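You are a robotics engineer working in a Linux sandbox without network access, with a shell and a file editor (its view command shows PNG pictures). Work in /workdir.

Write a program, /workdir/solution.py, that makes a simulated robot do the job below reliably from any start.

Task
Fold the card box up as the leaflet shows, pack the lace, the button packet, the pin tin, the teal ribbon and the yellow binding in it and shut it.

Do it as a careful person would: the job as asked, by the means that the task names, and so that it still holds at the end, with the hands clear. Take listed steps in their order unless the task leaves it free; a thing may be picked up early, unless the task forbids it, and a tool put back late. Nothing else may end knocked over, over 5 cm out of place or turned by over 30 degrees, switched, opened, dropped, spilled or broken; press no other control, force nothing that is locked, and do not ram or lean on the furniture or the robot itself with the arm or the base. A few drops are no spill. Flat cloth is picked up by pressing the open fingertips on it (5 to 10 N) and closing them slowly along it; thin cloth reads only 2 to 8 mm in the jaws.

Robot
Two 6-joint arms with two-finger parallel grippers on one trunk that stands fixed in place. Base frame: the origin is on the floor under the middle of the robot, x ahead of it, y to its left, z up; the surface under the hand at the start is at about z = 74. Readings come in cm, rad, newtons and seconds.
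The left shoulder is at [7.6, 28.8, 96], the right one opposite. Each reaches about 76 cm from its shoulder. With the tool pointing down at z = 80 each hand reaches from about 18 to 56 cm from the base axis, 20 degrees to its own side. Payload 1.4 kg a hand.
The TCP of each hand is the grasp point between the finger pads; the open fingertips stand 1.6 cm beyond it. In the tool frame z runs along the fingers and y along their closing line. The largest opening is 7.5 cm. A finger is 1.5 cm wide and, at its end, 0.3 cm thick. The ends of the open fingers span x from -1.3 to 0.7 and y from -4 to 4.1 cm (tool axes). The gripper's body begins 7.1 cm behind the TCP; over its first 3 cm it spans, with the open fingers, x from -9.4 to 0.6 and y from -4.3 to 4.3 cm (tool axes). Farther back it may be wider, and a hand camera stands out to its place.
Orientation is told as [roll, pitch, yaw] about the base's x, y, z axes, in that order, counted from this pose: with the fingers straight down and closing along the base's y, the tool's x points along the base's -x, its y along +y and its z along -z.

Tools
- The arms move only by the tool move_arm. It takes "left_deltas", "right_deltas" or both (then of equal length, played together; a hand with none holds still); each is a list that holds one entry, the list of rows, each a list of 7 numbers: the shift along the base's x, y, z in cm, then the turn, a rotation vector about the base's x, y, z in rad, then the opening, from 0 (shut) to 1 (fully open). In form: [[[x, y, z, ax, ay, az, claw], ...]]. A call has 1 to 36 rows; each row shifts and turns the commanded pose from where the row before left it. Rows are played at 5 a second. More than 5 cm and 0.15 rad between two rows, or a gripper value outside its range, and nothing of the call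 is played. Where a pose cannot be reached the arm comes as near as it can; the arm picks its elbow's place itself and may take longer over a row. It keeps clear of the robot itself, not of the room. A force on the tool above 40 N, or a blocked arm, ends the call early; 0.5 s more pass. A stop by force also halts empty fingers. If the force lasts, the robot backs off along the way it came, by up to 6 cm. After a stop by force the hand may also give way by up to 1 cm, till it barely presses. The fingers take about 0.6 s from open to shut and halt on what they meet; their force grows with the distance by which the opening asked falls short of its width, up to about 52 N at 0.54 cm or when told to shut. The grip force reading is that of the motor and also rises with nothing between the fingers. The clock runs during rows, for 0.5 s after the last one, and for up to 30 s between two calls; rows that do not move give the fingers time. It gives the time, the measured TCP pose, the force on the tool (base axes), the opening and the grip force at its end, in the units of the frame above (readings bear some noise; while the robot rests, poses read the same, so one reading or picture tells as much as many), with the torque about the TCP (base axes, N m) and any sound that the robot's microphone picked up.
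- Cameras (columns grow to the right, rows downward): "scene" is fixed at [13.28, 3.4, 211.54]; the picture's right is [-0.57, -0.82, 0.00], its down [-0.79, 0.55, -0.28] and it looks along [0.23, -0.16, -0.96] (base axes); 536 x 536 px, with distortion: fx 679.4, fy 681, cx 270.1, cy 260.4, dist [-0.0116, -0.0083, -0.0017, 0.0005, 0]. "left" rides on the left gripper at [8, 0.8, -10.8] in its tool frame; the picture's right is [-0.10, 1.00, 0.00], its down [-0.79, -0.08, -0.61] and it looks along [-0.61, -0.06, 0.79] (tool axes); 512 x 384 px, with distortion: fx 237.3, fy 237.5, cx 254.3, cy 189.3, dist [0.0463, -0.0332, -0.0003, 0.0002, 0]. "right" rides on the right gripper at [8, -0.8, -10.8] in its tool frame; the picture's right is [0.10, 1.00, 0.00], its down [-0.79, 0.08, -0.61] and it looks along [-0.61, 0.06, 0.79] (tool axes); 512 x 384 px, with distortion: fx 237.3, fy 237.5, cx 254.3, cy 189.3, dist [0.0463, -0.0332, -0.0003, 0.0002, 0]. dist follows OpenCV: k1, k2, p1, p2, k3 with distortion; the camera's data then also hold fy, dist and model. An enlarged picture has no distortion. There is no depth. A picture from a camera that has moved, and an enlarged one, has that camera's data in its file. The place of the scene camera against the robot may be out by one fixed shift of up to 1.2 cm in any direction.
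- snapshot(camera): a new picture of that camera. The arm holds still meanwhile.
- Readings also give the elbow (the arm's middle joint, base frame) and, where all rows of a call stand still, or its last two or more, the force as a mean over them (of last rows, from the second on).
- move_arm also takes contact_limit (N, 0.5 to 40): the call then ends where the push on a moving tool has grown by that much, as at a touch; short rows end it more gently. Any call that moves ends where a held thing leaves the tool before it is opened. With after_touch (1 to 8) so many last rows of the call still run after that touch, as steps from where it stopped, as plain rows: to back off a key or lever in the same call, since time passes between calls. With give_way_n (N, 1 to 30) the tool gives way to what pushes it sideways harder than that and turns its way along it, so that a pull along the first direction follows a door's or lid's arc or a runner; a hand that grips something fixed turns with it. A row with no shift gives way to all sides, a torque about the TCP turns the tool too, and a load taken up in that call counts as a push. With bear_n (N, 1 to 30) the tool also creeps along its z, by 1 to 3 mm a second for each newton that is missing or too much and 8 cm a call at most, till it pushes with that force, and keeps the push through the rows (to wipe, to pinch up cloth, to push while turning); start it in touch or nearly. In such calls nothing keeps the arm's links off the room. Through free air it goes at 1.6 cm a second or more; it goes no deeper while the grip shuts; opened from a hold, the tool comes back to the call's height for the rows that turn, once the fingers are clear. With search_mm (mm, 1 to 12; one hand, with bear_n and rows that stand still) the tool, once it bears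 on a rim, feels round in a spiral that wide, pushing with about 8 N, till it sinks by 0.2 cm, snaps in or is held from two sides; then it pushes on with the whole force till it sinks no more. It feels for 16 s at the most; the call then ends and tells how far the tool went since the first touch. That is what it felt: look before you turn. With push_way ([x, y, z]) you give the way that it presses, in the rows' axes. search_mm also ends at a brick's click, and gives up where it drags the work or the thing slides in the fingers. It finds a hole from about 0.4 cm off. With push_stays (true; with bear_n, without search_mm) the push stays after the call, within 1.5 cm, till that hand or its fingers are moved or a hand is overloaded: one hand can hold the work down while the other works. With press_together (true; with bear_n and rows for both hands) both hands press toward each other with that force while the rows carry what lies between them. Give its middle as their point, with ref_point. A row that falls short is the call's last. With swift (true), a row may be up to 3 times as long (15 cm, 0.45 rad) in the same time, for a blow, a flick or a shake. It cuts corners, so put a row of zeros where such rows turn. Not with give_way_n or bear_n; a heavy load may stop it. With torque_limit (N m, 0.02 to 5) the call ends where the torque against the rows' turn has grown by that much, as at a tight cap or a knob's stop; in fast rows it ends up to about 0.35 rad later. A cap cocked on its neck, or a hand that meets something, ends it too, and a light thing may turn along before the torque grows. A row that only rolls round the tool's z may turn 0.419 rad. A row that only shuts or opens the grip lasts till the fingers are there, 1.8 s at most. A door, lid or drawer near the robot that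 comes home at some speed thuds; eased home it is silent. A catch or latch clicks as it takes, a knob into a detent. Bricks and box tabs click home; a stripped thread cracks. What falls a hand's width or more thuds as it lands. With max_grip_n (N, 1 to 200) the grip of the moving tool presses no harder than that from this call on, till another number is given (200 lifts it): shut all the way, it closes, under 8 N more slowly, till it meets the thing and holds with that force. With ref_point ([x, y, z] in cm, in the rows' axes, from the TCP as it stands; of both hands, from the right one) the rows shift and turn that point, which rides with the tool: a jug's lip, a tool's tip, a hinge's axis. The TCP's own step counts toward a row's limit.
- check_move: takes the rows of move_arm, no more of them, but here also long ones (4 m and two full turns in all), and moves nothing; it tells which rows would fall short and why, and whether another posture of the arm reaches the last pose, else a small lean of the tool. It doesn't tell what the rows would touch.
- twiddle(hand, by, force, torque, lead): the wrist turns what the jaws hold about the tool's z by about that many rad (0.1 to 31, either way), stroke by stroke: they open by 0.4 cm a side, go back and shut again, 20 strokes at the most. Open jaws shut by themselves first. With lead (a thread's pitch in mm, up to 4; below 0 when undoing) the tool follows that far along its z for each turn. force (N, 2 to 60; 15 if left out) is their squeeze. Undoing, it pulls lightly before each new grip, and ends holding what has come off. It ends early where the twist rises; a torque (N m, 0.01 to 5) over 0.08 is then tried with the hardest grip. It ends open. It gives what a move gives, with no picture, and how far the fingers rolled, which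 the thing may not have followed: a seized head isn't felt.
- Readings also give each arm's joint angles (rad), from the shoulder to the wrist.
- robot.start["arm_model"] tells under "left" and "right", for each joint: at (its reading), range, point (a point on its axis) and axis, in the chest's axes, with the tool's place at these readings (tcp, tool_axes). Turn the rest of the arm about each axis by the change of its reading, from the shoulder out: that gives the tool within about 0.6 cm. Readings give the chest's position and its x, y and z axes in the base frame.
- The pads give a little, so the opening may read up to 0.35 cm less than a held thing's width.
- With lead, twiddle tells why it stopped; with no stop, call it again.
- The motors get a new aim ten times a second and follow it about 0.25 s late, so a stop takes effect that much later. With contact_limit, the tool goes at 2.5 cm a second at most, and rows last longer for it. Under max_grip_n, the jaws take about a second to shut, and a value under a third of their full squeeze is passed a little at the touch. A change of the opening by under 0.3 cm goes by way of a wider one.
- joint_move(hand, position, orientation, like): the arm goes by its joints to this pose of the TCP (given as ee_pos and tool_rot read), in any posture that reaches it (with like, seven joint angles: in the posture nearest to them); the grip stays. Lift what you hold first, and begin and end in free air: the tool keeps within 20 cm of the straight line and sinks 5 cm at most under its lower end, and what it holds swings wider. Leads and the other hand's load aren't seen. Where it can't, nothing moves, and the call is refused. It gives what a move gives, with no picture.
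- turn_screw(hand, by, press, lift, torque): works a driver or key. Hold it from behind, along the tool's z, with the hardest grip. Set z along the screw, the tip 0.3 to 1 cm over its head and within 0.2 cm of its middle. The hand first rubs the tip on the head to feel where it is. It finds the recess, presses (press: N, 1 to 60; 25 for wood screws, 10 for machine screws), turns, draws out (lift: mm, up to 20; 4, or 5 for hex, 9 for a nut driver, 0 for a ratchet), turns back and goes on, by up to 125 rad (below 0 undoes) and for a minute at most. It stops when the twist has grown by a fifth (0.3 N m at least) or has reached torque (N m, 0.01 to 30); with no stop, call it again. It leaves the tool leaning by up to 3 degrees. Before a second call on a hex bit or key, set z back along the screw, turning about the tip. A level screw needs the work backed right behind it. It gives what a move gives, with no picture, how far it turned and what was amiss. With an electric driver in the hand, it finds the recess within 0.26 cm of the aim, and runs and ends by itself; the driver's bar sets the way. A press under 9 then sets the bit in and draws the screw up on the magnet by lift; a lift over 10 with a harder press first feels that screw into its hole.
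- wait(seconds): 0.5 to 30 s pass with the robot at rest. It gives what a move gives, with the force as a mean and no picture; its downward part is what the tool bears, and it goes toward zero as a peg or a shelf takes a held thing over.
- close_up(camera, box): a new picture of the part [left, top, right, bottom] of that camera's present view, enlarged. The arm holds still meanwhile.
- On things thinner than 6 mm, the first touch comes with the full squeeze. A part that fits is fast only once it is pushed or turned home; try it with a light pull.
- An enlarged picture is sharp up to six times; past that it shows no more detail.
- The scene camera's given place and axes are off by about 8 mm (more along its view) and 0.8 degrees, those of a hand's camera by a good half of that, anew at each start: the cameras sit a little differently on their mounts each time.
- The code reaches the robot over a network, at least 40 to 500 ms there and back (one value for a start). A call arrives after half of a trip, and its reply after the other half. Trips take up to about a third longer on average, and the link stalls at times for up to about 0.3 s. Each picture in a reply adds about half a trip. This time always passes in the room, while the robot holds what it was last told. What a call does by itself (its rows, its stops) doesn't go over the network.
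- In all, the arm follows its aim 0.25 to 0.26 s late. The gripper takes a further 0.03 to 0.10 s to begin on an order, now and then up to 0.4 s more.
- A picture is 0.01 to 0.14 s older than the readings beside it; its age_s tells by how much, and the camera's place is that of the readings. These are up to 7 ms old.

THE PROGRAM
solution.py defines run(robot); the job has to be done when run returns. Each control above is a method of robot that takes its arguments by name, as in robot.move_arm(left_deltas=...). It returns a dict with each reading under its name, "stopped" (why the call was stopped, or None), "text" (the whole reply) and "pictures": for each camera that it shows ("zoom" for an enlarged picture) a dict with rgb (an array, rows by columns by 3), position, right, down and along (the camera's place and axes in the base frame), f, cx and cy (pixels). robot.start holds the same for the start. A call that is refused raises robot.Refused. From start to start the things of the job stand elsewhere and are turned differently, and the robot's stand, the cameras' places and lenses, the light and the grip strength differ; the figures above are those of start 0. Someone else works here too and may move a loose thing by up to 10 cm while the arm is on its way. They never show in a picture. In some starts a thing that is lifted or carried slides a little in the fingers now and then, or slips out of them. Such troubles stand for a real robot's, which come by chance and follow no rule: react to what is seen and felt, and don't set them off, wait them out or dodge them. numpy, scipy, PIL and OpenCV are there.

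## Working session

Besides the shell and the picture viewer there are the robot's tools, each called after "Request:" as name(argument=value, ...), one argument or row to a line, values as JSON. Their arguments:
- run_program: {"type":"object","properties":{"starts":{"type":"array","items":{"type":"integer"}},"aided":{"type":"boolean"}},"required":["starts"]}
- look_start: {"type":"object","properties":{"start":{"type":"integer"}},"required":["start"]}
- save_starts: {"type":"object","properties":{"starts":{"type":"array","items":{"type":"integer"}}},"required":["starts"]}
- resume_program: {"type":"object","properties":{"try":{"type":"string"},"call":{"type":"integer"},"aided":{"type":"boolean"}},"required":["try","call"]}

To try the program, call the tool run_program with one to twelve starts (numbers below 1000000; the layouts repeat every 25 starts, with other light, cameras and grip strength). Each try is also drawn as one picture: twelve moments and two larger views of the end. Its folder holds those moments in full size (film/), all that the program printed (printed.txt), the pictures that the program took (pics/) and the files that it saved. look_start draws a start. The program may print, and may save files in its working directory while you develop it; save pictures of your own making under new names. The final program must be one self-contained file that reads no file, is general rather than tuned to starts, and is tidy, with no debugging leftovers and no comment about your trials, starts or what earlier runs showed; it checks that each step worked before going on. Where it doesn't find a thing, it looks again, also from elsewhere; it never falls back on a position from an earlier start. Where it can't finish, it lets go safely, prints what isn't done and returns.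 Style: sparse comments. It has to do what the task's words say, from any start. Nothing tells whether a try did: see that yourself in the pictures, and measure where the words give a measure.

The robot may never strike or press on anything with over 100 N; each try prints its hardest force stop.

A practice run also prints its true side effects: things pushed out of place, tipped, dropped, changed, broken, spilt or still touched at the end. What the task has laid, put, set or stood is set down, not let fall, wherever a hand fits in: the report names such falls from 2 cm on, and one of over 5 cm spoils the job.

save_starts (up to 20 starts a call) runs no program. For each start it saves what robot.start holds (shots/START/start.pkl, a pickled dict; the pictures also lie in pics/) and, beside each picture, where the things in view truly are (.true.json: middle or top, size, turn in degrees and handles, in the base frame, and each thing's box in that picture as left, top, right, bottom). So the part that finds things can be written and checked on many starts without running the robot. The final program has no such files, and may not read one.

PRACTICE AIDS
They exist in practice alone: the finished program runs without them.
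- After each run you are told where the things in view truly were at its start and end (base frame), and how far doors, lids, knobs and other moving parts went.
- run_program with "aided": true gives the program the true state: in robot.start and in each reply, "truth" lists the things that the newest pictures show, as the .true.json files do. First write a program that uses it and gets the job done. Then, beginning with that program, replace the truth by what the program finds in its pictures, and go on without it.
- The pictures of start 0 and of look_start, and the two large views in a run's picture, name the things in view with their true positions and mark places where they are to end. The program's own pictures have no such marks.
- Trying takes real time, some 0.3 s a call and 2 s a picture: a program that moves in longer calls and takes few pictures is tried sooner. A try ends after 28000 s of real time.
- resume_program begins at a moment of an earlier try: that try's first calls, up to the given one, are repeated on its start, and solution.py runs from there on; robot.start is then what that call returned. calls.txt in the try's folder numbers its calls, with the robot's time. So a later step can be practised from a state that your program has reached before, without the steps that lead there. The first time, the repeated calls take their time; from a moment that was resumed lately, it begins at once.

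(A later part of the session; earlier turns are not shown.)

```bash
cd /workdir && wc -l src/*.py && cat src/d_fold.py
```

```text
   403 src/a_arm.py
   108 src/b_box.py
   319 src/c_see.py
   126 src/c_work.py
   429 src/d_fold.py
   150 src/e_lid.py
   182 src/f_pack.py
   124 src/g_job.py
    86 src/z_dev.py
  1927 total


SIDES = ('near wall', 'far wall')
HOLD_FORCE = 24.0
LIFT_GAP, LIFT_ROLL = 3.5, -12.0


class Crease:
    """A crease that lies on the table, seen along it: x runs inward from it, z up. The edge to be lifted lies
    `reach` outside it, or, where that is negative, on the other side."""

    def __init__(self, box, name, along, camera, lean, reach, lead=15):
        point, out, _ = box.crease(name)
        self.out, self.reach = out * np.sign(reach), abs(reach)
        self.axis = np.cross(self.out, Z)
        self.point, self.camera, self.lean, self.lead = point + along * self.axis, camera, lean, lead

    def at(self, x, z):
        return self.point - x * self.out + z * Z

    def axes(self, roll):
        """Fingers closing across the crease; a positive roll lifts the outer one."""
        side = bearing(self.camera * self.axis) - self.camera * np.clip(self.lean / 2, -6, 6)
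        return turn(self.axis, roll) @ attitude(side, side, self.lean)

    def tip(self, outer, w):
        R = self.axes(0)
        return lowest(R, outer * np.sign(R[:, 1] @ self.out) * w / 2)

    def pose(self, outer, x, z, roll, w):
        return Pose.placing(self.tip(outer, w), self.at(x, z), self.axes(roll), w)

    def force(self, a, push, moment):
        """A push along the panel at the angle a, and what it takes to give this moment."""
        return (moment / self.reach * (Z * cos(a) - self.out * sin(a))) - push * (self.out * cos(a) + Z * sin(a))

    def on_edge(self, a, push=0.0, moment=0.0, under=0.0):
        """The outer pad pressed on the edge of the panel at the angle a: pose, fingertip and force."""
        pose = self.pose(1, -self.reach * cos(a), self.reach * sin(a) - 0.15 - under, LIFT_ROLL + 0.7 * max(0, a - 8), OPEN)
        return pose, self.tip(1, OPEN), self.force(a, push, moment)

    def arc(self, a, under=0.0):
        """The outer finger behind the panel at the angle a."""
        r = self.reach - np.interp(a, [25, 45, 75, 110, 140], [0, 0.4, 1.3, 1.4, 0.9])
        r -= max(0, self.reach - 5) * np.interp(a, [0, 60], [0, 0.22])
        x, z = -r * cos(a) - 0.15 * sin(a), max(-0.15 - under, r * sin(a) - np.interp(a, [25, 45, 75], [0.7 + under, 0.7, 0]))
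        drop = np.interp(a, [22, 45, 62, 90], [0, 0.7, 0.6, 0]) * (self.reach < 5)
        w = np.interp(a, [20, 60], [OPEN, LIFT_GAP])
        moment = np.interp(a, [0, 12, 30, 60, 135], [0, 19, 18, 19, 22]) * self.reach / (self.reach - 0.5)
        push = np.interp(a, [25, 35, 45, 60, 80], [38, 32, 24, 13, 0] if self.reach < 5 else [38, 27, 16, 0, 0]) / self.reach
        return (self.pose(1, x + 0.25 * drop, z - drop, np.interp(a, [50, 110, 140, 170], [-self.lead, 0, 0, -10]), w), self.tip(1, w),
                self.force(a, push, moment))

    def pressed(self, a, force):
        pose, tip, _ = self.arc(a)
        return pose, tip, force * (Z * cos(a + 10) - self.out * sin(a + 10))


class Hands:
    """Ways of holding and moving the box, as it was last seen."""

    def __init__(self, place):
        self.place, self.rig, self.box = place, place.rig, place.box

    def pins(self, spots, force=HOLD_FORCE, worth=lambda spot: 0, states=()):
        """Ways for an arm to pin the card down with its shut fingers, clear of the box in these states too: merit and step."""
        def ways(arm):
            for spot in [p for p in spots if p[0] > self.place.edge + 2]:
                home = bearing(arm.foot - spot)
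                for camera, (toward, lean) in itertools.product((-70, -35, 0, 35, 70), [(0, 0), *itertools.product((-90, -45, 0, 45), (14, 28))]):
                    R = attitude(home + arm.sign * camera, home - arm.sign * toward, lean)
                    step = Pose.placing(lowest(R), spot, R), lowest(R), -force * Z
                    if arm.ease(step) > 1 and (room := min(box.clearance(hand_points(step[0])) for box in (self.box, *states))) > 1.3:
                        centres, radii = (a[12:] for a in arm.bulk(step[0]))
                        room = min(room, *(box.clearance(centres, radii=radii) for box in (self.box, *states[-1:])))
                        if room > 0.3:
                            yield worth(spot) + min(room, 3) - lean / 15 - abs(camera) / 100, step
        return ways

    def grips(self, wall, places, roll=0.0):
        """Ways for an arm to take a standing wall between its fingers: merit and step."""
        def ways(arm):
            for v, camera, lean in itertools.product(places, (-1, 1), (-24, -12, 0, 12, 24)):
                c = Crease(self.box, wall, 0, camera, lean, 4.8)
                c.point = c.point + self.box.R @ (0, v, 0)
                pose = c.pose(0, 2.4 * sin(roll), 2.4 * cos(roll), roll, 3.5)
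                if arm.slack(pose) > 1 and self.box.clearance(hand_points(pose), [wall]) > 0.7:
                    yield -abs(lean) / 25, (pose, 0 * Z, 0 * Z)
        return ways

    def pair(self, works, helps, line=None):
        """The best of the works (merit, arm, key steps, plan), with one of the ways for the other hand to help."""
        best, holds, rated = None, {}, []
        for merit, arm, steps, plan in works:
            slack = min(map(arm.ease, steps))
            if slack > 0.2:
                rated.append((merit + min(4, slack) / 2 - 4 * max(0, 1 - slack), arm, steps, plan))
        for merit, arm, steps, plan in sorted(rated, key=lambda w: -w[0])[:30]:
            holder = self.rig.other(arm)
            if holder not in holds:
                holds[holder] = [(m + min(holder.slack(step[0]), 4) / 2, step[0], holder.sweep([step])) for m, step in helps(holder)]
            swept = arm.sweep(steps)
            for m, pose, bulk in holds[holder]:
                total = merit + m - (0 if line is None else ((pose.p - steps[0][0].p) @ line) ** 2 / 6)
                if (best is None or total > best[0]) and (room := gap(swept, bulk)) > 0.5:
                    total -= max(0, 4 - room) + 2 * max(0, 2.5 - room)
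                    if best is None or total > best[0]:
                        best = total, arm, plan, pose, room
        if best is None:
            raise Trouble('the hands cannot both reach the box')
        log('pair', best[1].name, [x for x in best[2] if not isinstance(x, Arm)] if isinstance(best[2], tuple) and len(best[2]) > 2 else '', 'hold', self.box.local(best[3].p), best[3].R[:, 2], 'room %.1f merit %.1f' % (best[4], best[0]))
        return best[1:4]

    def take(self, arm, grip):
        self.rig.travel(arm, grip.shifted(4 * Z), TABLE + 7)
        self.rig.go(arm, grip, step=2)
        self.rig.settle(arm, grip, 1)
        self.rig.squeeze(arm, 15)
        trace(arm, 0 * Z, 'took')
        arm.holding = True

    def release(self, arm):
        self.rig.send(arm, [arm.order(arm.pose.opened(4))], snap=True, hold=1)
        self.rig.let_up(arm, 5)

    def pin(self, arm, pose, force=HOLD_FORCE, brace=0.0):
        point = lowest(pose.R)
        self.rig.travel(arm, pose.shifted(2 * Z), max(TABLE + 8, self.rig.safe * (arm is self.rig.left)), 0)
        pose = self.rig.touch(arm, pose, point)
        self.rig.send(arm, [arm.pushing(pose, point, -force * Z + k * brace) for k in (0, 1)], step=0.8, swing=0.05)
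        trace(arm, point, 'pin')
        arm.holding = True

    def plan_fold(self, name, reach, lead, places, pins, keys):
        works = []
        for arm, along, camera, lean in itertools.product(self.rig.arms, places, (-1, 1), (-20, -10, 10, 20, 30)):
            c = Crease(self.box, name, along, camera, lean, reach, lead)
            works.append((-abs(lean - 8) / 12, arm, keys(c), (along, camera, lean, reach, lead)))
        return self.pair(works, pins, c.axis)

    def slide(self, goal):
        """Presses a fingertip of each hand on the flat blank and slides it to where the goal lies."""
        rig, box = self.rig, self.box
        shift, swing = goal.origin - box.origin, goal.yaw - box.yaw
        shift, swing = shift * min(1.3, 1 + 2.5 / norm(shift)), swing + np.clip(0.6 * swing, -7, 7)  # the fingers slip a little
        way = [Box(box.origin + t * shift, box.yaw + t * swing) for t in np.linspace(0, 1, int(max(norm(shift) / 2, abs(swing) / 5)) + 2)]
        paths = {}
        for arm, v in ((rig.left, 21), (rig.right, -6)):
            ways = []
            for u, lean in itertools.product((-6, -3, 0, 3, 6), (0, 12, 24)):
                home = bearing(arm.foot - box.at(u, v))
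                R = attitude(home, home, lean)
                poses = [Pose.placing(lowest(R), b.at(u, v, THICK), turn(Z, b.yaw - box.yaw) @ R) for b in way]
                inside = min(poses[0].p[0], poses[-1].p[0]) - self.place.edge
                ease = min(arm.ease((pose, lowest(R), 4 * unit(shift) - 6 * Z)) for pose in (poses[0], poses[-1]))
                ways.append((min(4, inside - 2, ease, 4 * box.clearance(hand_points(poses[0])) - 2) - lean / 20 - abs(u) / 10, poses))
            paths[arm] = max(ways, key=lambda w: w[0])[1]
        for arm, poses in paths.items():
            rig.travel(arm, poses[0].shifted(2 * Z), rig.safe)
            arm.holding = True
            level = rig.touch(arm, poses[0], lowest(poses[0].R)).p - poses[0].p
            paths[arm] = [pose.shifted(level) for pose in poses]
        pull = {arm: 3.5 * (poses[-1].p - poses[0].p) / max(2, norm(poses[-1].p - poses[0].p)) for arm, poses in paths.items()}
        rig.play({arm: [arm.pushing(poses[0], lowest(poses[0].R), -6 * Z)] +
                  [arm.pushing(pose, lowest(pose.R), pull[arm] - 6 * Z) for pose in poses] for arm, poses in paths.items()}, step=1.0, swing=0.06)
        for arm, poses in paths.items():
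            log('slid', arm.pose.p - poses[-1].p)
        rig.play({arm: [arm.pushing(arm.pose, lowest(arm.pose.R), -4 * Z), arm.order(arm.pose.shifted(0.5 * Z)), arm.order(arm.pose.shifted(4 * Z))]
                  for arm in paths}, step=1.0, swing=0.06)
        rig.left.holding = rig.right.holding = False

    def drag(self, goal):
        """Takes the box by a side wall and draws it to where the goal lies."""
        box, arm, options = self.box, self.rig.right, []
        way = [Box(box.origin + t * (goal.origin - box.origin), box.yaw + t * (goal.yaw - box.yaw)) for t in np.linspace(0, 1, 6)]
        for wall in [wall for wall in SIDES if box.angle[wall] > 55]:
            for merit, (grip, _, _) in self.grips(wall, (-2, 0, 2))(arm):
                poses = [Pose(b.at(*box.local(grip.p)), b.R @ box.R.T @ grip.R) for b in way]
                room = min([1.0] + [item.distance(hand_points(grip)) for item in self.place.items.values()])
                options.append((merit + min(3, *map(arm.slack, poses)) + 3 * room, grip, poses))
        if not options:
            raise Trouble('the box is out of reach')
        _, grip, poses = max(options, key=lambda o: o[0])
        self.take(arm, grip)
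        self.rig.go(arm, *poses, step=1.5, swing=0.08)
        self.rig.settle(arm, poses[-1], 1)
        self.release(arm)

    def set_up(self, arm, pose, hold, force=HOLD_FORCE, brace=0.0):
        """Brings the working hand over its place and pins the card with the other."""
        self.rig.travel(arm, pose.shifted(6 * Z), self.rig.safe)
        self.pin(self.rig.other(arm), hold, force, brace)

    def loosen(self, name, spots, walls, to=32, roll=0, places=(-5, 0, 5)):
        """Pins a flat panel and tips the rest up by a standing wall, so that the panel's edge stays off the table."""
        rig, box = self.rig, self.box
        hinge, out, _ = box.crease(name)
        hinge, out = vec(*hinge[:2], TABLE), heading(bearing(out))

        def tipped(pose, a):
            S = turn(np.cross(Z, out), a)
            return Pose.placing(Z, hinge + S @ (pose.at(Z) - hinge), pose.R), Z, S @ Z * 2.5 * (a > 0)
        works = [(merit, arm, [tipped(grip, a) for a in (0, to / 2, to)], grip) for arm, wall in itertools.product(rig.arms, walls)
                 for merit, (grip, _, _) in self.grips(wall, places, roll)(arm) if (hinge - grip.p) @ out > 11]
        arm, grip, hold = self.pair(works, self.pins([box.at(u, v, THICK) for u, v in spots], 20))
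        self.set_up(arm, grip, hold, 20)
        self.take(arm, grip)
        grip = arm.pose
        rig.send(arm, [arm.pushing(*tipped(grip, a)) for a in np.linspace(0, to, 6)], step=2, swing=0.08)
        trace(arm, 0 * Z, 'tipped')
        rig.go(arm, *[tipped(grip, a)[0] for a in np.linspace(to, 1, 5)], step=2, swing=0.08)
        self.release(arm)
        rig.let_up(rig.other(arm), 7)


class Tray(Hands):
    """Folds up the side walls, their ears and the double front wall."""

    def find_level(self, arm, c, pose, tip, height):
        """Brings the finger down on the table beside the panel, and sets the crease's height by it."""
        start = pose.shifted(1.3 * c.out)
        self.rig.travel(arm, start.shifted(2 * Z), TABLE + height)
        c.point = c.point + Z * (self.rig.touch(arm, start, tip).at(tip)[2] - start.at(tip)[2] + 0.08)
        trace(arm, tip, 'touch')

    def lever(self, arm, c, moment, to, under=0.0, push=8.0):
        """Presses the outer pad on the edge and takes it up till the crease gives; False if the edge slips off."""
        rig, (edge, tip, _) = self.rig, c.on_edge(0, under=under)
        if under:
            rig.travel(arm, edge.shifted(1.3 * c.out + 3 * Z), TABLE + 3)
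            rig.go(arm, edge.shifted(1.3 * c.out), step=1.0)
        else:
            self.find_level(arm, c, edge, tip, 3)
            edge = c.on_edge(0)[0]
        forces = ((0, 0), (push, 0)) if under else ((0, 4), (push, 4), (push + 1, 3), (push + 1, 2), (push, 1.2))
        rig.send(arm, [arm.pushing(edge, tip, -f * c.out - down * Z) for f, down in forces], step=0.8, swing=0.05, hold=1)
        trace(arm, tip, 'slide')
        found = (arm.pose.at(tip) - edge.at(tip)) @ c.out
        held = abs(found) < 2.2
        if held:
            c.point = c.point + found * c.out
        for angles in np.linspace(0, to, 12).reshape(4, 3):
            if held:
                rig.send(arm, [arm.pushing(*c.on_edge(a, push, moment * min(1, a / 15), under)) for a in angles], step=1.0, swing=0.06)
                trace(arm, tip, 'up')
                held = norm(arm.pose.at(tip) - c.on_edge(angles[-1], under=under)[0].at(tip)) < 2.5
        return held

    def bend(self, arm, c, start, to, under=0.0, press=0.0):
        """Gets the outer pad under the panel's edge, pushes it over to the angle, and lets it back gently."""
        rig, (first, tip, _) = self.rig, c.arc(0, under)
        if under:
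            rig.travel(arm, first.shifted(1.3 * c.out + 3 * Z), TABLE + 3)
            rig.go(arm, first.shifted(1.3 * c.out), step=1.0)
        else:
            self.find_level(arm, c, first, tip, 3)
        first = c.arc(0, under)[0]
        if start < 18:
            rig.send(arm, [arm.pushing(first, tip, -f * c.out - (0 if under else 2) * Z) for f in (1, 34 / c.reach)], step=0.8, swing=0.05, hold=1)
            trace(arm, tip, 'slide')
            found = (arm.pose.at(tip) - first.at(tip)) @ c.out + 0.25
            if c.reach < 5 and abs(found) < 1.5:
                c.point = c.point + (max(found, -0.3) if start > 11 else found) * c.out
            rig.send(arm, [arm.pushing(*c.arc(a, under)) for a in (10, 14, 18, 22, 26, 30, 35)], step=1.0, swing=0.06)
        else:
            rig.send(arm, [arm.order(first), arm.order(c.arc(25, under)[0]), arm.pushing(*c.arc(42, under))], step=1.0, swing=0.06)
        trace(arm, tip, 'lifted')
        if not rig.follow(arm, [c.arc(a, under) for a in (42, 50, 60, 72, 87, 103, 120) if a < to - 3] + [c.arc(to)] * 2):
            return rig.let_up(arm, 2)
        if press:
            off = arm.pose.p - c.arc(to)[0].p
            for f in np.linspace(8, press, 4):
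                pose, tip, force = c.pressed(135 + 1.3 * (f - 6), f)
                rig.bear(arm, pose.shifted(off), tip, force)
                trace(arm, tip, 'press')
        rig.go(arm, *[c.arc(a)[0] for a in np.linspace(to - 5, 0.7 * to - 30, 5)], step=1.2)
        rig.let_up(arm, 4)

    def loosen_far_wall(self, under):
        box = self.box
        arm, plan, hold = self.plan_fold('far wall', -23.1, 0, (-4, 0, 4), self.pins([box.at(10.8, v, THICK) for v in (-4, 0, 4)]),
                                         lambda c: [c.on_edge(0, -2), c.on_edge(0, 8), c.on_edge(16, 8, 40), c.on_edge(32, 8, 40)])
        c = Crease(box, 'far wall', *plan)
        self.set_up(arm, c.on_edge(0)[0], hold, brace=4 * c.out)
        held = self.lever(arm, c, 40, 32, under)
        if held:
            self.rig.send(arm, [arm.pushing(*c.on_edge(*step, under)) for step in ((19, 8, 20), (5, 5, 0), (4, -2, 0))], step=1.5, swing=0.08)
        self.rig.let_up(arm, 2)
        self.rig.let_up(self.rig.other(arm), 7)
        return held

    def fold_side(self, name, under=0.0, to=135, press=20):
        box, s = self.box, -1 if name.startswith('near') else 1
        pivot = max(self.place.edge, box.at(-12, 0)[0]) if s > 0 else box.at(9.15, 0)[0]
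        pins = self.pins([box.at(s * u, v, THICK) for u in (-6, -4, -2, 0) for v in (-5, 0, 5)], HOLD_FORCE,
                         lambda spot: min(4.5, abs(spot[0] - pivot)), [box.changed({name: a - box.angle[name]}) for a in (60, 90, 120, 155)])
        arm, plan, hold = self.plan_fold(name, 4.8, 14, (-5, 0, 5), pins, lambda c: [
            (c.arc(0)[0].shifted(1.3 * c.out), Z, 0 * Z), *(c.arc(a) for a in (10, 50, 90, to)), c.pressed(155, press)])
        c = Crease(box, name, *plan)
        self.set_up(arm, c.arc(0)[0], hold, brace=3 * c.out)
        self.bend(arm, c, box.angle[name], to, under, press)

    def ear_pose(self, name, a, arm, skew, lean, stretch):
        """A finger's straight edge, low behind the ear at the angle a, and how far its upper part stands before its end.
        Pushed high up, the ear would lean the wall in and dig into the card below."""
        hinge, out, normal = self.box.crease(name)
        normal = heading(bearing(normal))
        n, home, w = normal * cos(a) - out * sin(a), bearing(arm.foot - hinge), 5.0 * (skew != 0)
        middle = wrap(bearing(normal - out) + skew - home)
        R = attitude(home + np.clip(middle + wrap(bearing(n) - bearing(normal - out)), -108, 108), bearing(-n), lean)
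        R = turn(np.cross(Z, heading(home)), stretch * np.interp(abs(a - 25), [12, 45], [0, 1])) @ R
        side = -np.sign(skew)
        pusher = finger_points(1, [0])[:, 1] * side >= 0
        end, rise = R @ (0, side * w / 2, 1.6), np.interp(a, [45, 80], [0, 1.4])
        low, high = (finger_points(w, [0]) @ R.T)[pusher] - end, finger_section(R, 3.4 - rise, w)[pusher] - end
        touching = np.vstack([low, high])
        weights = np.exp(touching @ n / 0.15)
        at = hinge - normal * np.interp(a, [60, 135], [0, 1.2]) + 3.8 * (out * cos(a) + normal * sin(a)) - n * THICK / 2 - weights @ touching / weights.sum()
        rise = max(rise, -0.3 - (finger_points(w, [0]) @ R.T - end)[:, 2].min())
        return Pose(vec(*at[:2], TABLE + 1.2 + rise) - end, R, w), (high @ n).max() - (low @ n).max()

    def ear_works(self, name, arms, angles):
        works, starting = [], angles[0] < 20
        for plan in itertools.product(arms, (0, -75, 75) if starting else (0,), (0, 5, 12), (0, 15)):
            poses, overhangs = zip(*[self.ear_pose(name, a, *plan) for a in angles])
            if not starting or (max(overhangs[1:3]) < 0.1 and all(self.box.clearance(hand_points(p), [name]) > 0.35 for p in poses[1:])):
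                works.append((-plan[2] / 20 - max(overhangs[1:]) - 5 * starting * max(-0.2, *overhangs[1:3]), plan[0], [(p, Z, 0 * Z) for p in poses], plan))
        return works

    def push_ear(self, name, arm, plan, start, to):
        poses = [self.ear_pose(name, a, *plan)[0] for a in np.linspace(start, to, 10)]
        self.rig.travel(arm, poses[0], TABLE + 6.5)
        self.rig.go(arm, *poses, step=1.8)
        self.rig.settle(arm, poses[-1], 1)
        trace(arm, vec(0, 0, 1.6), 'ear')
        back = [self.ear_pose(name, a, *plan)[0] for a in np.linspace(to, 0.5 * to, 4)]
        self.rig.go(arm, *back, back[-1].shifted(4 * Z), step=2.0)

    def fold_ear(self, name, to=158):
        rig, box = self.rig, self.box
        start, behind = box.angle[name] - 20, 1 if 'front' in name else -1
        pins = self.pins([box.at(u, behind * v, THICK) for u in (-4, 0, 4) for v in (4, 6)], 15)
        if start < 20:
            arm, plan, hold = self.pair(self.ear_works(name, rig.arms, (start, 13, 35, 70, 100)), pins)
            self.set_up(arm, self.ear_pose(name, start, *plan)[0], hold, 15)
            self.push_ear(name, arm, plan, start, 100)
            rig.let_up(rig.other(arm), 7)
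            start = 25
        arm, plan, hold = self.pair(self.ear_works(name, rig.arms, (start, 70, 110, to)), pins)
        self.set_up(arm, self.ear_pose(name, start, *plan)[0], hold, 15)
        self.push_ear(name, arm, plan, start, to)
        rig.let_up(rig.other(arm), 7)

    def back_pins(self, force=HOLD_FORCE):
        return self.pins([self.box.at(u, v, THICK) for u in (-4, -2, 0, 2, 4) for v in (3, 5, 7)], force)

    def stand_wall(self, name):
        """Pushes a side wall upright from outside; the friction in its crease keeps it there."""
        works = []
        for arm, v, camera, lean in itertools.product(self.rig.arms, (-4.5, -2), (-1, 1), (-24, -12, 0, 12, 24)):
            c = Crease(self.box, name, 0, camera, lean, 4.8)
            c.point = c.point + self.box.R @ (0, v, 0)
            poses = [c.pose(1, x, z, -5, 3.5) for x, z in ((-2.8, 3.4), (0.1, 3.4), (-0.9, 3.4), (-1.3, 7))]
            if self.box.clearance(hand_points(poses[0]), [name]) > 0.5:
                works.append((-abs(lean) / 30 - v / 5, arm, [(pose, Z, 0 * Z) for pose in poses], (c, poses)))
        arm, (c, poses), hold = self.pair(works, self.back_pins(15))
        self.set_up(arm, poses[0], hold, 15)
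        self.rig.travel(arm, poses[0], TABLE + 6.5)
        self.rig.send(arm, [arm.pushing(poses[1], c.tip(1, 3.5), -3 * c.out)], step=1.0)
        trace(arm, c.tip(1, 3.5), 'stand')
        self.rig.go(arm, *poses[2:], step=2.0)

    def wall(self, name):
        box = self.box
        under = 1.0 * (min(box.at(-13.95, v)[0] for v in (-5, 5)) < self.place.edge - 0.5)
        s, opposite = (-1, 'far wall') if name == 'near wall' else (1, 'near wall')
        if box.angle[name] < 15 and not (under and s < 0):
            if box.angle[opposite] > 55:
                self.loosen(name, [(10.7 * s, v) for v in (-4, 0, 4)], [opposite])
            elif not self.loosen_far_wall(under):
                return
        self.fold_side(name, under * (s < 0))

    def raise_front(self, name):
        box = self.box
        if box.angle[name] < 15:
            self.loosen(name, [(u, -10) for u in (-2, 0, 2)], SIDES, 36)
        arm, plan, hold = self.plan_fold(name, 10, 38, (-1.5, 1.5), self.back_pins(), lambda c: [c.arc(a) for a in (0, 30, 60, 95)])
        c = Crease(box, name, *plan)
        self.set_up(arm, c.arc(0)[0], hold, brace=2 * c.out)
        self.bend(arm, c, box.angle[name], 95)

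    def lock_front(self, name):
        """Rolls the inner wall over the ears, squeezes both walls together, and leans the gripper's body on their top till the tabs click."""
        rig, box, arm = self.rig, self.box, self.rig.right
        c = Crease(box, name, 5.0, 1, 0, 10)

        def inner(x, z, w, roll, inward=0, down=0):
            return c.pose(-1, x, z, roll, w), c.tip(-1, w), -inward * c.out - down * Z
        over = [inner(-8.6, 5.2, 4, -25), inner(-5.5, 6.6, 4, -25), inner(-2.5, 8.4, 4, -18), inner(-0.4, 9.1, 5, -10)]
        roll = [inner(*step) for step in ((1.3, 9.0, 6, -8, 3.8, 2.2), (2.7, 7.9, 6, -8, 2.3, 4), (3.5, 6.3, 6, -8, 0.3, 5), (3.6, 4.8, 6, -8, -0.5, 6), (3.5, 3.3, 6, -4, -1, 7),
                                          (3.2, 2, 5.2, -2, -1, 6), (2.9, 1, 4.5, 0, -2, 4), (2.8, 0.5, 4.2, 0, -4, 2))]
        _, _, hold = self.pair([(0, arm, over[:1] + roll[::2], None)], self.back_pins())
        rolled = box.angle['inner'] > 150 and box.angle[name] > 80
        self.set_up(arm, (roll[4] if rolled else over[0])[0].shifted(3 * Z), hold)
        if rolled:
            rig.travel(arm, c.pose(0, 0.35, 1.0, 0, 4), TABLE + 9)
        else:
            rig.travel(arm, over[0][0], TABLE + 9)
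            rig.go(arm, *[step[0] for step in over[1:]])
            if not rig.follow(arm, roll, limit=16):
                return
        clicks, tip, body = rig.clicks, 1.6 * Z, vec(-9.4, 0, -6.9)
        rig.go(arm, c.pose(0, 0.35, 1.0, 0, 0), hold=4, max_grip_n=200)
        trace(arm, tip, 'squeeze')
        if arm.width < 1.4:
            rig.send(arm, [arm.sent], hold=3, max_grip_n=9)
            held = arm.pose
            leaned = [Pose.placing(tip, vec(*held.at(tip)[:2], TABLE + 1.2), turn(box.R @ Y, lean) @ held.R) for lean in (12, 20, 24)]
            rig.go(arm, *leaned, step=1, swing=0.06)
            for force in (6, 12, 18):
                rig.bear(arm, leaned[-1], body, -force * Z)
                trace(arm, body, 'push %d' % force)
                if rig.clicks >= clicks + 2:
                    break
            rig.go(arm, leaned[-1], step=1.5)
        self.place.tabs += rig.clicks - clicks
        rig.send(arm, [arm.sent.opened(2.6)], hold=2, snap=True)
        rig.let_up(arm, 7)
```

```bash
cd /workdir && cat src/b_box.py src/g_job.py src/z_dev.py dev/cfg.py
```

```text
TABLE, THICK = 74.0, 0.3


def mirrored(half):
    return half + [(-u, v) for u, v in half[::-1]]


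def blank():
    """name: parent, a point on the crease, the way out from it, outline; (u, v) in cm from the base's middle."""
    panels = {
        'base': (None, (0, 0), (1, 0), mirrored([(9.15, -8.15), (9.15, 8.15)])),
        'front': ('base', (0, -8.15), (0, -1), mirrored([(9.2, -12.96), (9.2, -8.15)])),
        'top': ('front', (0, -12.96), (0, -1), mirrored([(8.8, -13.63), (8.8, -12.96)])),
        'inner': ('top', (0, -13.63), (0, -1), mirrored([(3.3, -18.15), (3.55, -18.45), (6.55, -18.45),
                                                         (6.8, -18.15), (8.6, -18.15), (8.8, -13.63)])),
        'back': ('base', (0, 8.15), (0, 1), mirrored([(9.15, 8.15), (9.15, 12.96)])),
        'lid': ('back', (0, 12.96), (0, 1), mirrored([(8.7, 12.96), (8.7, 28.25)])),
        'flap': ('lid', (0, 28.25), (0, 1), mirrored([(8.1, 28.25), (7.05, 32.2)])),
    }
    for name, s in (('near', -1), ('far', 1)):
        def side(points):
            return [(s * u, v) for u, v in points[::s]]
        wall = name + ' wall'
        panels[wall] = ('base', (9.15 * s, 0), (s, 0), side([(9.15, -7.85), (13.95, -7.85), (13.95, 7.85), (9.15, 7.85)]))
        panels[name + ' front ear'] = (wall, (9.35 * s, -7.83), (0, -1), side(
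            [(9.35, -13.75), (12.75, -13.75), (13.75, -11.75), (13.75, -7.83), (9.35, -7.83)]))
        panels[name + ' back ear'] = (wall, (9.35 * s, 7.83), (0, 1), side(
            [(9.35, 7.83), (13.75, 7.83), (13.75, 11.3), (12.75, 13.3), (9.35, 13.3)]))
        panels[name + ' wing'] = ('lid', (8.7 * s, 20.6), (s, 0), side(
            [(8.7, 13.6), (9.4, 13.7), (10.2, 14.2), (11.2, 15.3), (12.0, 16.6), (12.65, 18.0), (12.65, 26.0), (8.7, 27.5)]))
    return panels


PANELS = blank()
OUTLINES = [np.c_[panel[3], np.zeros(len(panel[3]))] for panel in PANELS.values()]
SLABS = [np.vstack([outline - Z * THICK / 2, outline + Z * THICK / 2]) for outline in OUTLINES]
BOUNDS = np.array([(outline.min(0), outline.max(0)) for outline in OUTLINES])


def cut_edges(step=0.5):
    """Points along the blank's cut edges: panel number, place, outward normal, and whether open table lies beside it."""
    found, polygons = [], [outline[:, :2].astype('f4') for outline in OUTLINES]
    for k, outline in enumerate(OUTLINES):
        for a, b in zip(outline, np.roll(outline, -1, 0)):
            normal = np.sign(cv2.contourArea(polygons[k], True)) * unit(np.cross(b - a, Z))
            n = int(norm(b - a) / step) + 1
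            for p in a + (np.arange(n)[:, None] + 0.5) / n * (b - a):
                clear = [all(cv2.pointPolygonTest(other, tuple(p[:2] + d * normal[:2]), False) < 0 for other in polygons) for d in (0.1, 0.3, 0.6, 1)]
                if clear[0]:
                    found.append((k, p, normal, all(clear)))
    return map(np.array, zip(*found))


EDGE_PANEL, EDGE_POINT, EDGE_NORMAL, EDGE_OPEN = cut_edges()


class Box:
    """Where the base lies, and each panel's angle to its parent; the inner wall's is counted from the front wall."""

    def __init__(self, origin, yaw, angle=None):
        self.origin, self.yaw = vec(*origin[:2], TABLE), yaw
        self.angle = dict(angle or dict.fromkeys(PANELS, 0.0))

    def changed(self, steps):
        """A copy with these amounts added to x, y, yaw or the panels' angles."""
        return Box(self.origin + (steps.get('x', 0), steps.get('y', 0), 0), self.yaw + steps.get('yaw', 0),
                   {name: a + steps.get(name, 0) for name, a in self.angle.items()})

    @property
    def R(self):
        return turn(Z, self.yaw)

    def at(self, u, v, z=0.0):
        return self.origin + self.R @ (u, v, z)

    def local(self, p):
        return (p - self.origin) @ self.R

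    def frames(self):
        """For each panel, R and t that take the flat blank's (u, v, height over the card's middle) to where it is."""
        frames = {'base': (self.R, self.origin + Z * THICK / 2)}
        angle = dict(self.angle, top=min(82, self.angle['inner']), inner=max(0, self.angle['inner'] - 82))
        for name, (parent, hinge, out, _) in PANELS.items():
            if parent:
                (R, t), hinge = frames[parent], vec(*hinge, 0)
                S = R @ turn((out[1], -out[0], 0), angle[name])
                frames[name] = S, t + (R - S) @ hinge
        return frames

    def corners(self):
        return np.vstack([outline @ R.T + t for outline, (R, t) in zip(OUTLINES, self.frames().values())])

    def crease(self, name):
        """A point on the panel's crease, the way the unfolded panel points, and the way it first moves."""
        parent, hinge, out, _ = PANELS[name]
        R, t = self.frames()[parent]
        return R @ (*hinge, 0) + t, R @ (*out, 0), R @ Z

    def clearance(self, points, skip=(), above=1.0, radii=0.0):
        """How far these points, or spheres round them, stay from the panels that reach up this high."""
        least = 99.0
        for (name, (R, t)), outline, bounds in zip(self.frames().items(), OUTLINES, BOUNDS):
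            if name not in skip and (outline @ R[2] + t[2]).max() > TABLE + above:
                p = (points - t) @ R
                least = min(least, (norm(p - np.clip(p, *bounds), axis=-1) - radii).min())
        return least


EARS = ('far back ear', 'near back ear', 'near front ear', 'far front ear')
LID = ('back', 'lid')


def let_go(rig):
    """Opens whatever grips the card, and lifts hands that are still down."""
    for arm in sorted(rig.arms, key=lambda arm: arm.holding):
        if arm.sent.w < 0.1 < arm.width:
            rig.send(arm, [arm.order(arm.pose.opened(arm.width + 2))], snap=True, hold=2)
    for arm in 2 * sorted(rig.arms, key=lambda arm: arm.holding):
        low = TABLE + 7 - arm.pose.at(finger_points(arm.width))[:, 2].min()
        if arm.holding or low > 1 or norm(arm.sent.p - arm.reading.p) > 1.5:
            rig.let_up(arm, max(2, low))


def prepare(place):
    """Finds everything, clears the working area, slides the blank into it, and calibrates the arms there."""
    rig = place.rig
    place.find_blank()
    place.find_items(SLOTS)
    if any(in_the_way(item, place) for item in place.items.values()):
        for arm in rig.arms:
            x, y = min(42, place.box.origin[0]), place.box.origin[1] + 6 - 10 * arm.sign
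            place.calibrate(arm, [(x, y, camera, 0, 15, False) for camera in (65, -65)])
        place.pictures()
        place.find_items(SLOTS)
    mark('found', place)
    for _ in range(10):
        crowding = [name for name, item in place.items.items() if in_the_way(item, place)]
        if not crowding:
            break
        Packer(place).set_aside(crowding[0])
        place.look()
        place.find_items(SLOTS)
        mark('cleared ' + crowding[0], place)
    for _ in range(4):
        goal = home_of(place)
        if norm(place.box.origin - goal.origin) < 1.2 and abs(place.box.yaw) < 3.5:
            break
        Hands(place).slide(goal)
        place.box = goal
        place.find_blank()
        mark('slid', place)
    for arm in rig.arms:
        stances = (((2, -4), 0, 0, 0, True), ((-2, 4), 85, 0, 12, False), ((5, 0), -85, 0, 15, True),
                   ((0, 12 - 14 * arm.sign), -45, -80, 35, False), ((4, 9 - 12 * arm.sign), 30, 70, 25, True))
        place.calibrate(arm, [(*place.box.at(*spot)[:2], *rest) for spot, *rest in stances])
    place.look()
    mark('calibrated', place)


def next_step(place, tries):
    """The first step that is not yet done: its method, its subject, the angles it should leave, and other panels it may move."""
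    box, a, tray, lid = place.box, place.box.angle, Tray(place), Lid(place)
    locked = place.tabs >= 2 and a['front'] > 75
    if not locked:
        for wall in SIDES if a['near wall'] > 15 > a['far wall'] else SIDES[::-1]:
            if a[wall] < 55:
                return tray.wall, wall, {wall: 84}, [ear for ear in EARS if ear[0] == wall[0]]
        for ear in EARS:
            if a[ear] < 68:
                return tray.fold_ear, ear, {ear: 84}, []
        if a['front'] < 28:
            return tray.raise_front, 'front', {'front': 45}, []
        for wall in SIDES:
            if a[wall] < (86, 80, 74, 0)[tries.get(('stand_wall', wall), 0)] and a['inner'] < 50:
                return tray.stand_wall, wall, {wall: 85}, []
        return tray.lock_front, 'front', {'front': 90, 'inner': 180}, []
    if a['back'] + a['lid'] > 165:
        return None
    if a['back'] < 22:
        return lid.raise_back, 'back', {'back': 39, 'lid': 8}, []
    for wing in ('near wing', 'far wing'):
        if a[wing] < 72:
            return lid.fold_wing, wing, {wing: 84}, LID
    if a['flap'] < 40:
        return lid.fold_flap, 'flap', {'flap': 55}, LID
    place.find_items(SLOTS)
    for name in SLOTS:
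        if name not in place.items:
            raise Trouble('the %s is not found' % name)
        if not packed(place.items[name], box):
            return Packer(place).pack, name, {}, []
    return lid.shut, 'lid', {'back': 89, 'lid': 91, 'flap': 85, 'near wing': 88, 'far wing': 88, 'near back ear': 90, 'far back ear': 90}, []


def work(place):
    tries, stuck = {}, False
    while step := next_step(place, tries):
        method, subject, expected, loose = step
        box, goal = place.box, home_of(place)
        off = max(norm(box.origin - goal.origin) / 2.5, abs(box.yaw - goal.yaw) / 5.5)
        if off > (0.3 if stuck else 1) and box.angle['lid'] < 70:
            method, subject, expected, loose = Hands(place).slide if max(box.angle[wall] for wall in SIDES) < 55 else Hands(place).drag, goal, {}, []
        key = method.__name__, subject if isinstance(subject, str) else sum(n for (_, name), n in tries.items() if isinstance(name, str))
        tries[key], stuck = tries.get(key, 0) + 1, False
        if tries[key] > DEV.get('tries', 3):
            raise Trouble('%s %s does not succeed' % key)
        DEV['watch'] = [*expected, *loose]
        try:
            method(subject)
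            if subject is goal:
                place.box = Box(goal.origin, goal.yaw, box.angle)
        except Trouble as trouble:
            log('TROUBLE', trouble)
            expected, loose, stuck = {}, [*expected, *loose], True
        let_go(place.rig)
        place.look(expected, loose)
        mark('%s %s' % key, place)


def run(robot):
    place = start_place(robot)
    try:
        if not DEV.get('base'):
            prepare(place)
        work(place)
        log('DONE')
    except Trouble as trouble:
        log('GIVEN UP', trouble)
        let_go(place.rig)
        print('Not done:', trouble)


np.set_printoptions(precision=2, suppress=True, linewidth=220)
def log(*a):
    with open('log.txt', 'a') as f:
        print(*a, file=f)
TRUE={'left side':'near wall','right side':'far wall','left front ear':'near front ear','right front ear':'far front ear','left back ear':'near back ear','right back ear':'far back ear','front wall':'front','wall top':'top','inner wall':'inner','back wall':'back','lid':'lid','left lid wing':'near wing','right lid wing':'far wing','lid flap':'flap'}
ABBR={'near wall':'nW','far wall':'fW','near front ear':'nF','far front ear':'fF','near back ear':'nB','far back ear':'fB','front':'F','top':'T','inner':'I','back':'B','lid':'L','near wing':'nw','far wing':'fw','flap':'fl'}
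DEV={'rig':None,'true':None,'watch':[], 'seen':set()}
def truth_in(r):
    b=DEV['true']; DEV['seen']=set(); DEV.setdefault('fresh',set())
    for t in r.get('truth',[]):
        if t['name']=='card box':
            if b is None: b=DEV['true']=Box([0,0,74],0)
            b.origin=vec(t['centre'][0],t['centre'][1],74); b.yaw=t['yaw']; DEV['tilt']=(t.get('tilt'),t['centre'][2])
    T={t['name']:t for t in r.get('truth',[])}
    for k,v in TRUE.items():
        if 'card box '+k in T and b is not None:
            DEV.setdefault('raw',{})[v]=T['card box '+k]['now']; DEV['seen'].add(v)
    if b is not None:
        b.angle.update(DEV.get('raw',{})); b.angle['inner']=DEV.get('raw',{}).get('inner',0)+DEV.get('raw',{}).get('top',0); b.angle['top']=0
        if 'top' not in DEV['seen']: DEV['seen'].discard('inner')
    DEV.setdefault('things',{}).update({k:v for k,v in T.items() if not k.startswith('card')})
def tstate(names=None):
    b=DEV['true']
    if b is None: return ''
    return '(%.1f %.1f %.0f%s) '%(*b.origin[:2],b.yaw,' tilt%s'%(DEV['tilt'],) if DEV['tilt'][0] else '')+' '.join('%s%.0f%s'%(ABBR[n],b.angle[n],'' if n in DEV['seen']|DEV['fresh'] else '?') for n in ABBR if (n in names if names else abs(b.angle[n])>1))
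def trace(arm,point,tag='  .'):
    b=DEV['true']
    if b is not None and DEV.get('verbose',1): log(tag,arm.name[0],'tip',b.local(arm.pose.at(point)),'F',arm.felt(np.asarray(point,float))@b.R,'w%.2f lag%.2f %.1f'%(arm.width,np.abs(arm.lag()).max(),norm(arm.sent.p-arm.reading.p)),tstate(DEV['watch']))
_note=Rig.note
def note2(self,reply):
    if 'pictures' not in reply or not reply['pictures']: DEV['fresh']=set()
    truth_in(reply); DEV['fresh']|=DEV['seen']; DEV['calls']=DEV.get('calls',0)+1
    notes=[l for l in reply['text'].split('\n') if not l.startswith(('clock','left_','right_','chest')) and 'allow a turn' not in l and 'stops so far' not in l and 'picture' not in l and 'times; it has' not in l and l not in ('taken','')]
    if notes: log('NOTE',[n[:170] for n in notes])
    return _note(self,reply)
Rig.note=note2
import pickle,glob,time,os,copy
def describe(b,names=None): return '(%.1f %.1f %.0f) '%(*b.origin[:2],b.yaw)+' '.join('%s%.0f'%(ABBR[n],b.angle[n]) for n in ABBR if abs(b.angle[n])>2.5)
def mark(tag,place):
    n=DEV.get('calls',0)+DEV.get('base',0); rig=place.rig; b=DEV['true']; e=place.eyes
    log('== %s | call %d t%.0f cpu%.0f'%(tag,n,rig.reply['clock'],time.process_time()),tstate() if b else describe(place.box))
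    st={'arms':[(vars(a.sent),a.error) for a in rig.arms],'true':b and vars(b),'reply':{k:v for k,v in rig.reply.items() if k!='pictures'},'things':DEV.get('things'),
        'box':vars(place.box),'items':{k:(i.p,i.yaw) for k,i in place.items.items()},'edge':place.edge,'tabs':place.tabs,'mounts':e.mounts,'colour':e.colour,
        'overview':e.overview if not os.path.exists('overview.pkl') else None,'model':rig.robot.start['arm_model']}
    if st['overview'] is not None: pickle.dump(st['overview'],open('overview.pkl','wb')); st['overview']=None
    pickle.dump(st,open('state%d.pkl'%n,'wb'))
def start_place(robot):
    run=DEV.get('run')
    if run:
        d=glob.glob('/workdir/runs/%s'%run)[0]; S=pickle.load(open('%s/state%d.pkl'%(d,DEV['base']),'rb'))
        for k,v in S['reply'].items(): robot.start.setdefault(k,v)
        robot.start['arm_model']=S['model']; robot.start['pictures']={'scene':pickle.load(open(d+'/overview.pkl','rb'))}
    place=Workplace(robot); rig=DEV['rig']=place.rig; DEV['place']=place; truth_in(robot.start)
    if run:
        for a,(s,e) in zip(rig.arms,S['arms']): a.sent=Pose(**s); a.error=e
        if S['true']: DEV['true']=Box([0,0,74],0); vars(DEV['true']).update(S['true']); DEV['tilt']=(0,0)
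        DEV['things']=S['things']; vars(place.box).update(S['box']); place.items={k:Item(k,*v) for k,v in S['items'].items()}
        place.edge,place.tabs,place.eyes.mounts,place.eyes.colour=S['edge'],S['tabs'],S['mounts'],S['colour']
        place.look(); mark('resumed',place)
    return place
def looked(place,views,box,loose):
    b=DEV['true']; m=misfit(views,box); k=DEV['looks']=DEV.get('looks',0)+1
    if not DEV.get('dry'):
        pickle.dump({'views':[dict(source=v.source,pose=vars(v.pose),free=np.packbits(v.free>0),sum=v.checksum,colour=place.eyes.colour[v.source[0]]) for v in views],
                     'guess':vars(place.box),'loose':loose,'box':vars(box),'true':b and copy.deepcopy(vars(b)),'fresh':set(DEV['fresh']),'things':copy.deepcopy(DEV.get('things'))},open('look%d.pkl'%k,'wb'))
    if b is None: log('   look%d mis %.2f'%(k,m),describe(box)); return box
    off={n:box.angle[n]-b.angle[n] for n in ABBR if n in DEV['fresh'] and abs(box.angle[n]-b.angle[n])>4.5}
    log('   look%d mis %.2f off %s %.1f'%(k,m,(box.origin-b.origin)[:2],box.yaw-b.yaw),' '.join('%s%+.0f'%(ABBR[n],d) for n,d in off.items()))
    if DEV.get('truth'):
        for n in off:
            if abs(off[n])>8: box.angle[n]=b.angle[n]
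    return box
def seen(place,item,view=None,guess=None):
    if view is not None:
        k=DEV['sights']=DEV.get('sights',0)+1
        pickle.dump({'views':[dict(source=v.source,pose=vars(v.pose),free=np.packbits(v.free>0),sum=v.checksum,colour=place.eyes.colour[v.source[0]]) for v in [view]],
                     'guess':vars(guess),'item':item and vars(item),'box':vars(place.box),'true':DEV['true'] and copy.deepcopy(vars(DEV['true'])),'things':copy.deepcopy(DEV.get('things'))},open('sight%d.pkl'%k,'wb'))
    b=DEV['true']; t=item and DEV.get('things',{}).get(item.name)
    if t and b: log('   seen',item.name,place.box.local(item.p)[:2]-b.local(vec(*t['centre']))[:2],'' if item.round else '%.0f'%wrap(item.yaw-t['yaw'],180))
    elif not item: log('   not seen')
_develop=Eyes.develop
def develop2(self,name,picture):
    v=_develop(self,name,picture); v.checksum=int(picture['rgb'][::7,::7].sum()); return v
Eyes.develop=develop2
DEV.update(truth=True,tries=2)
```

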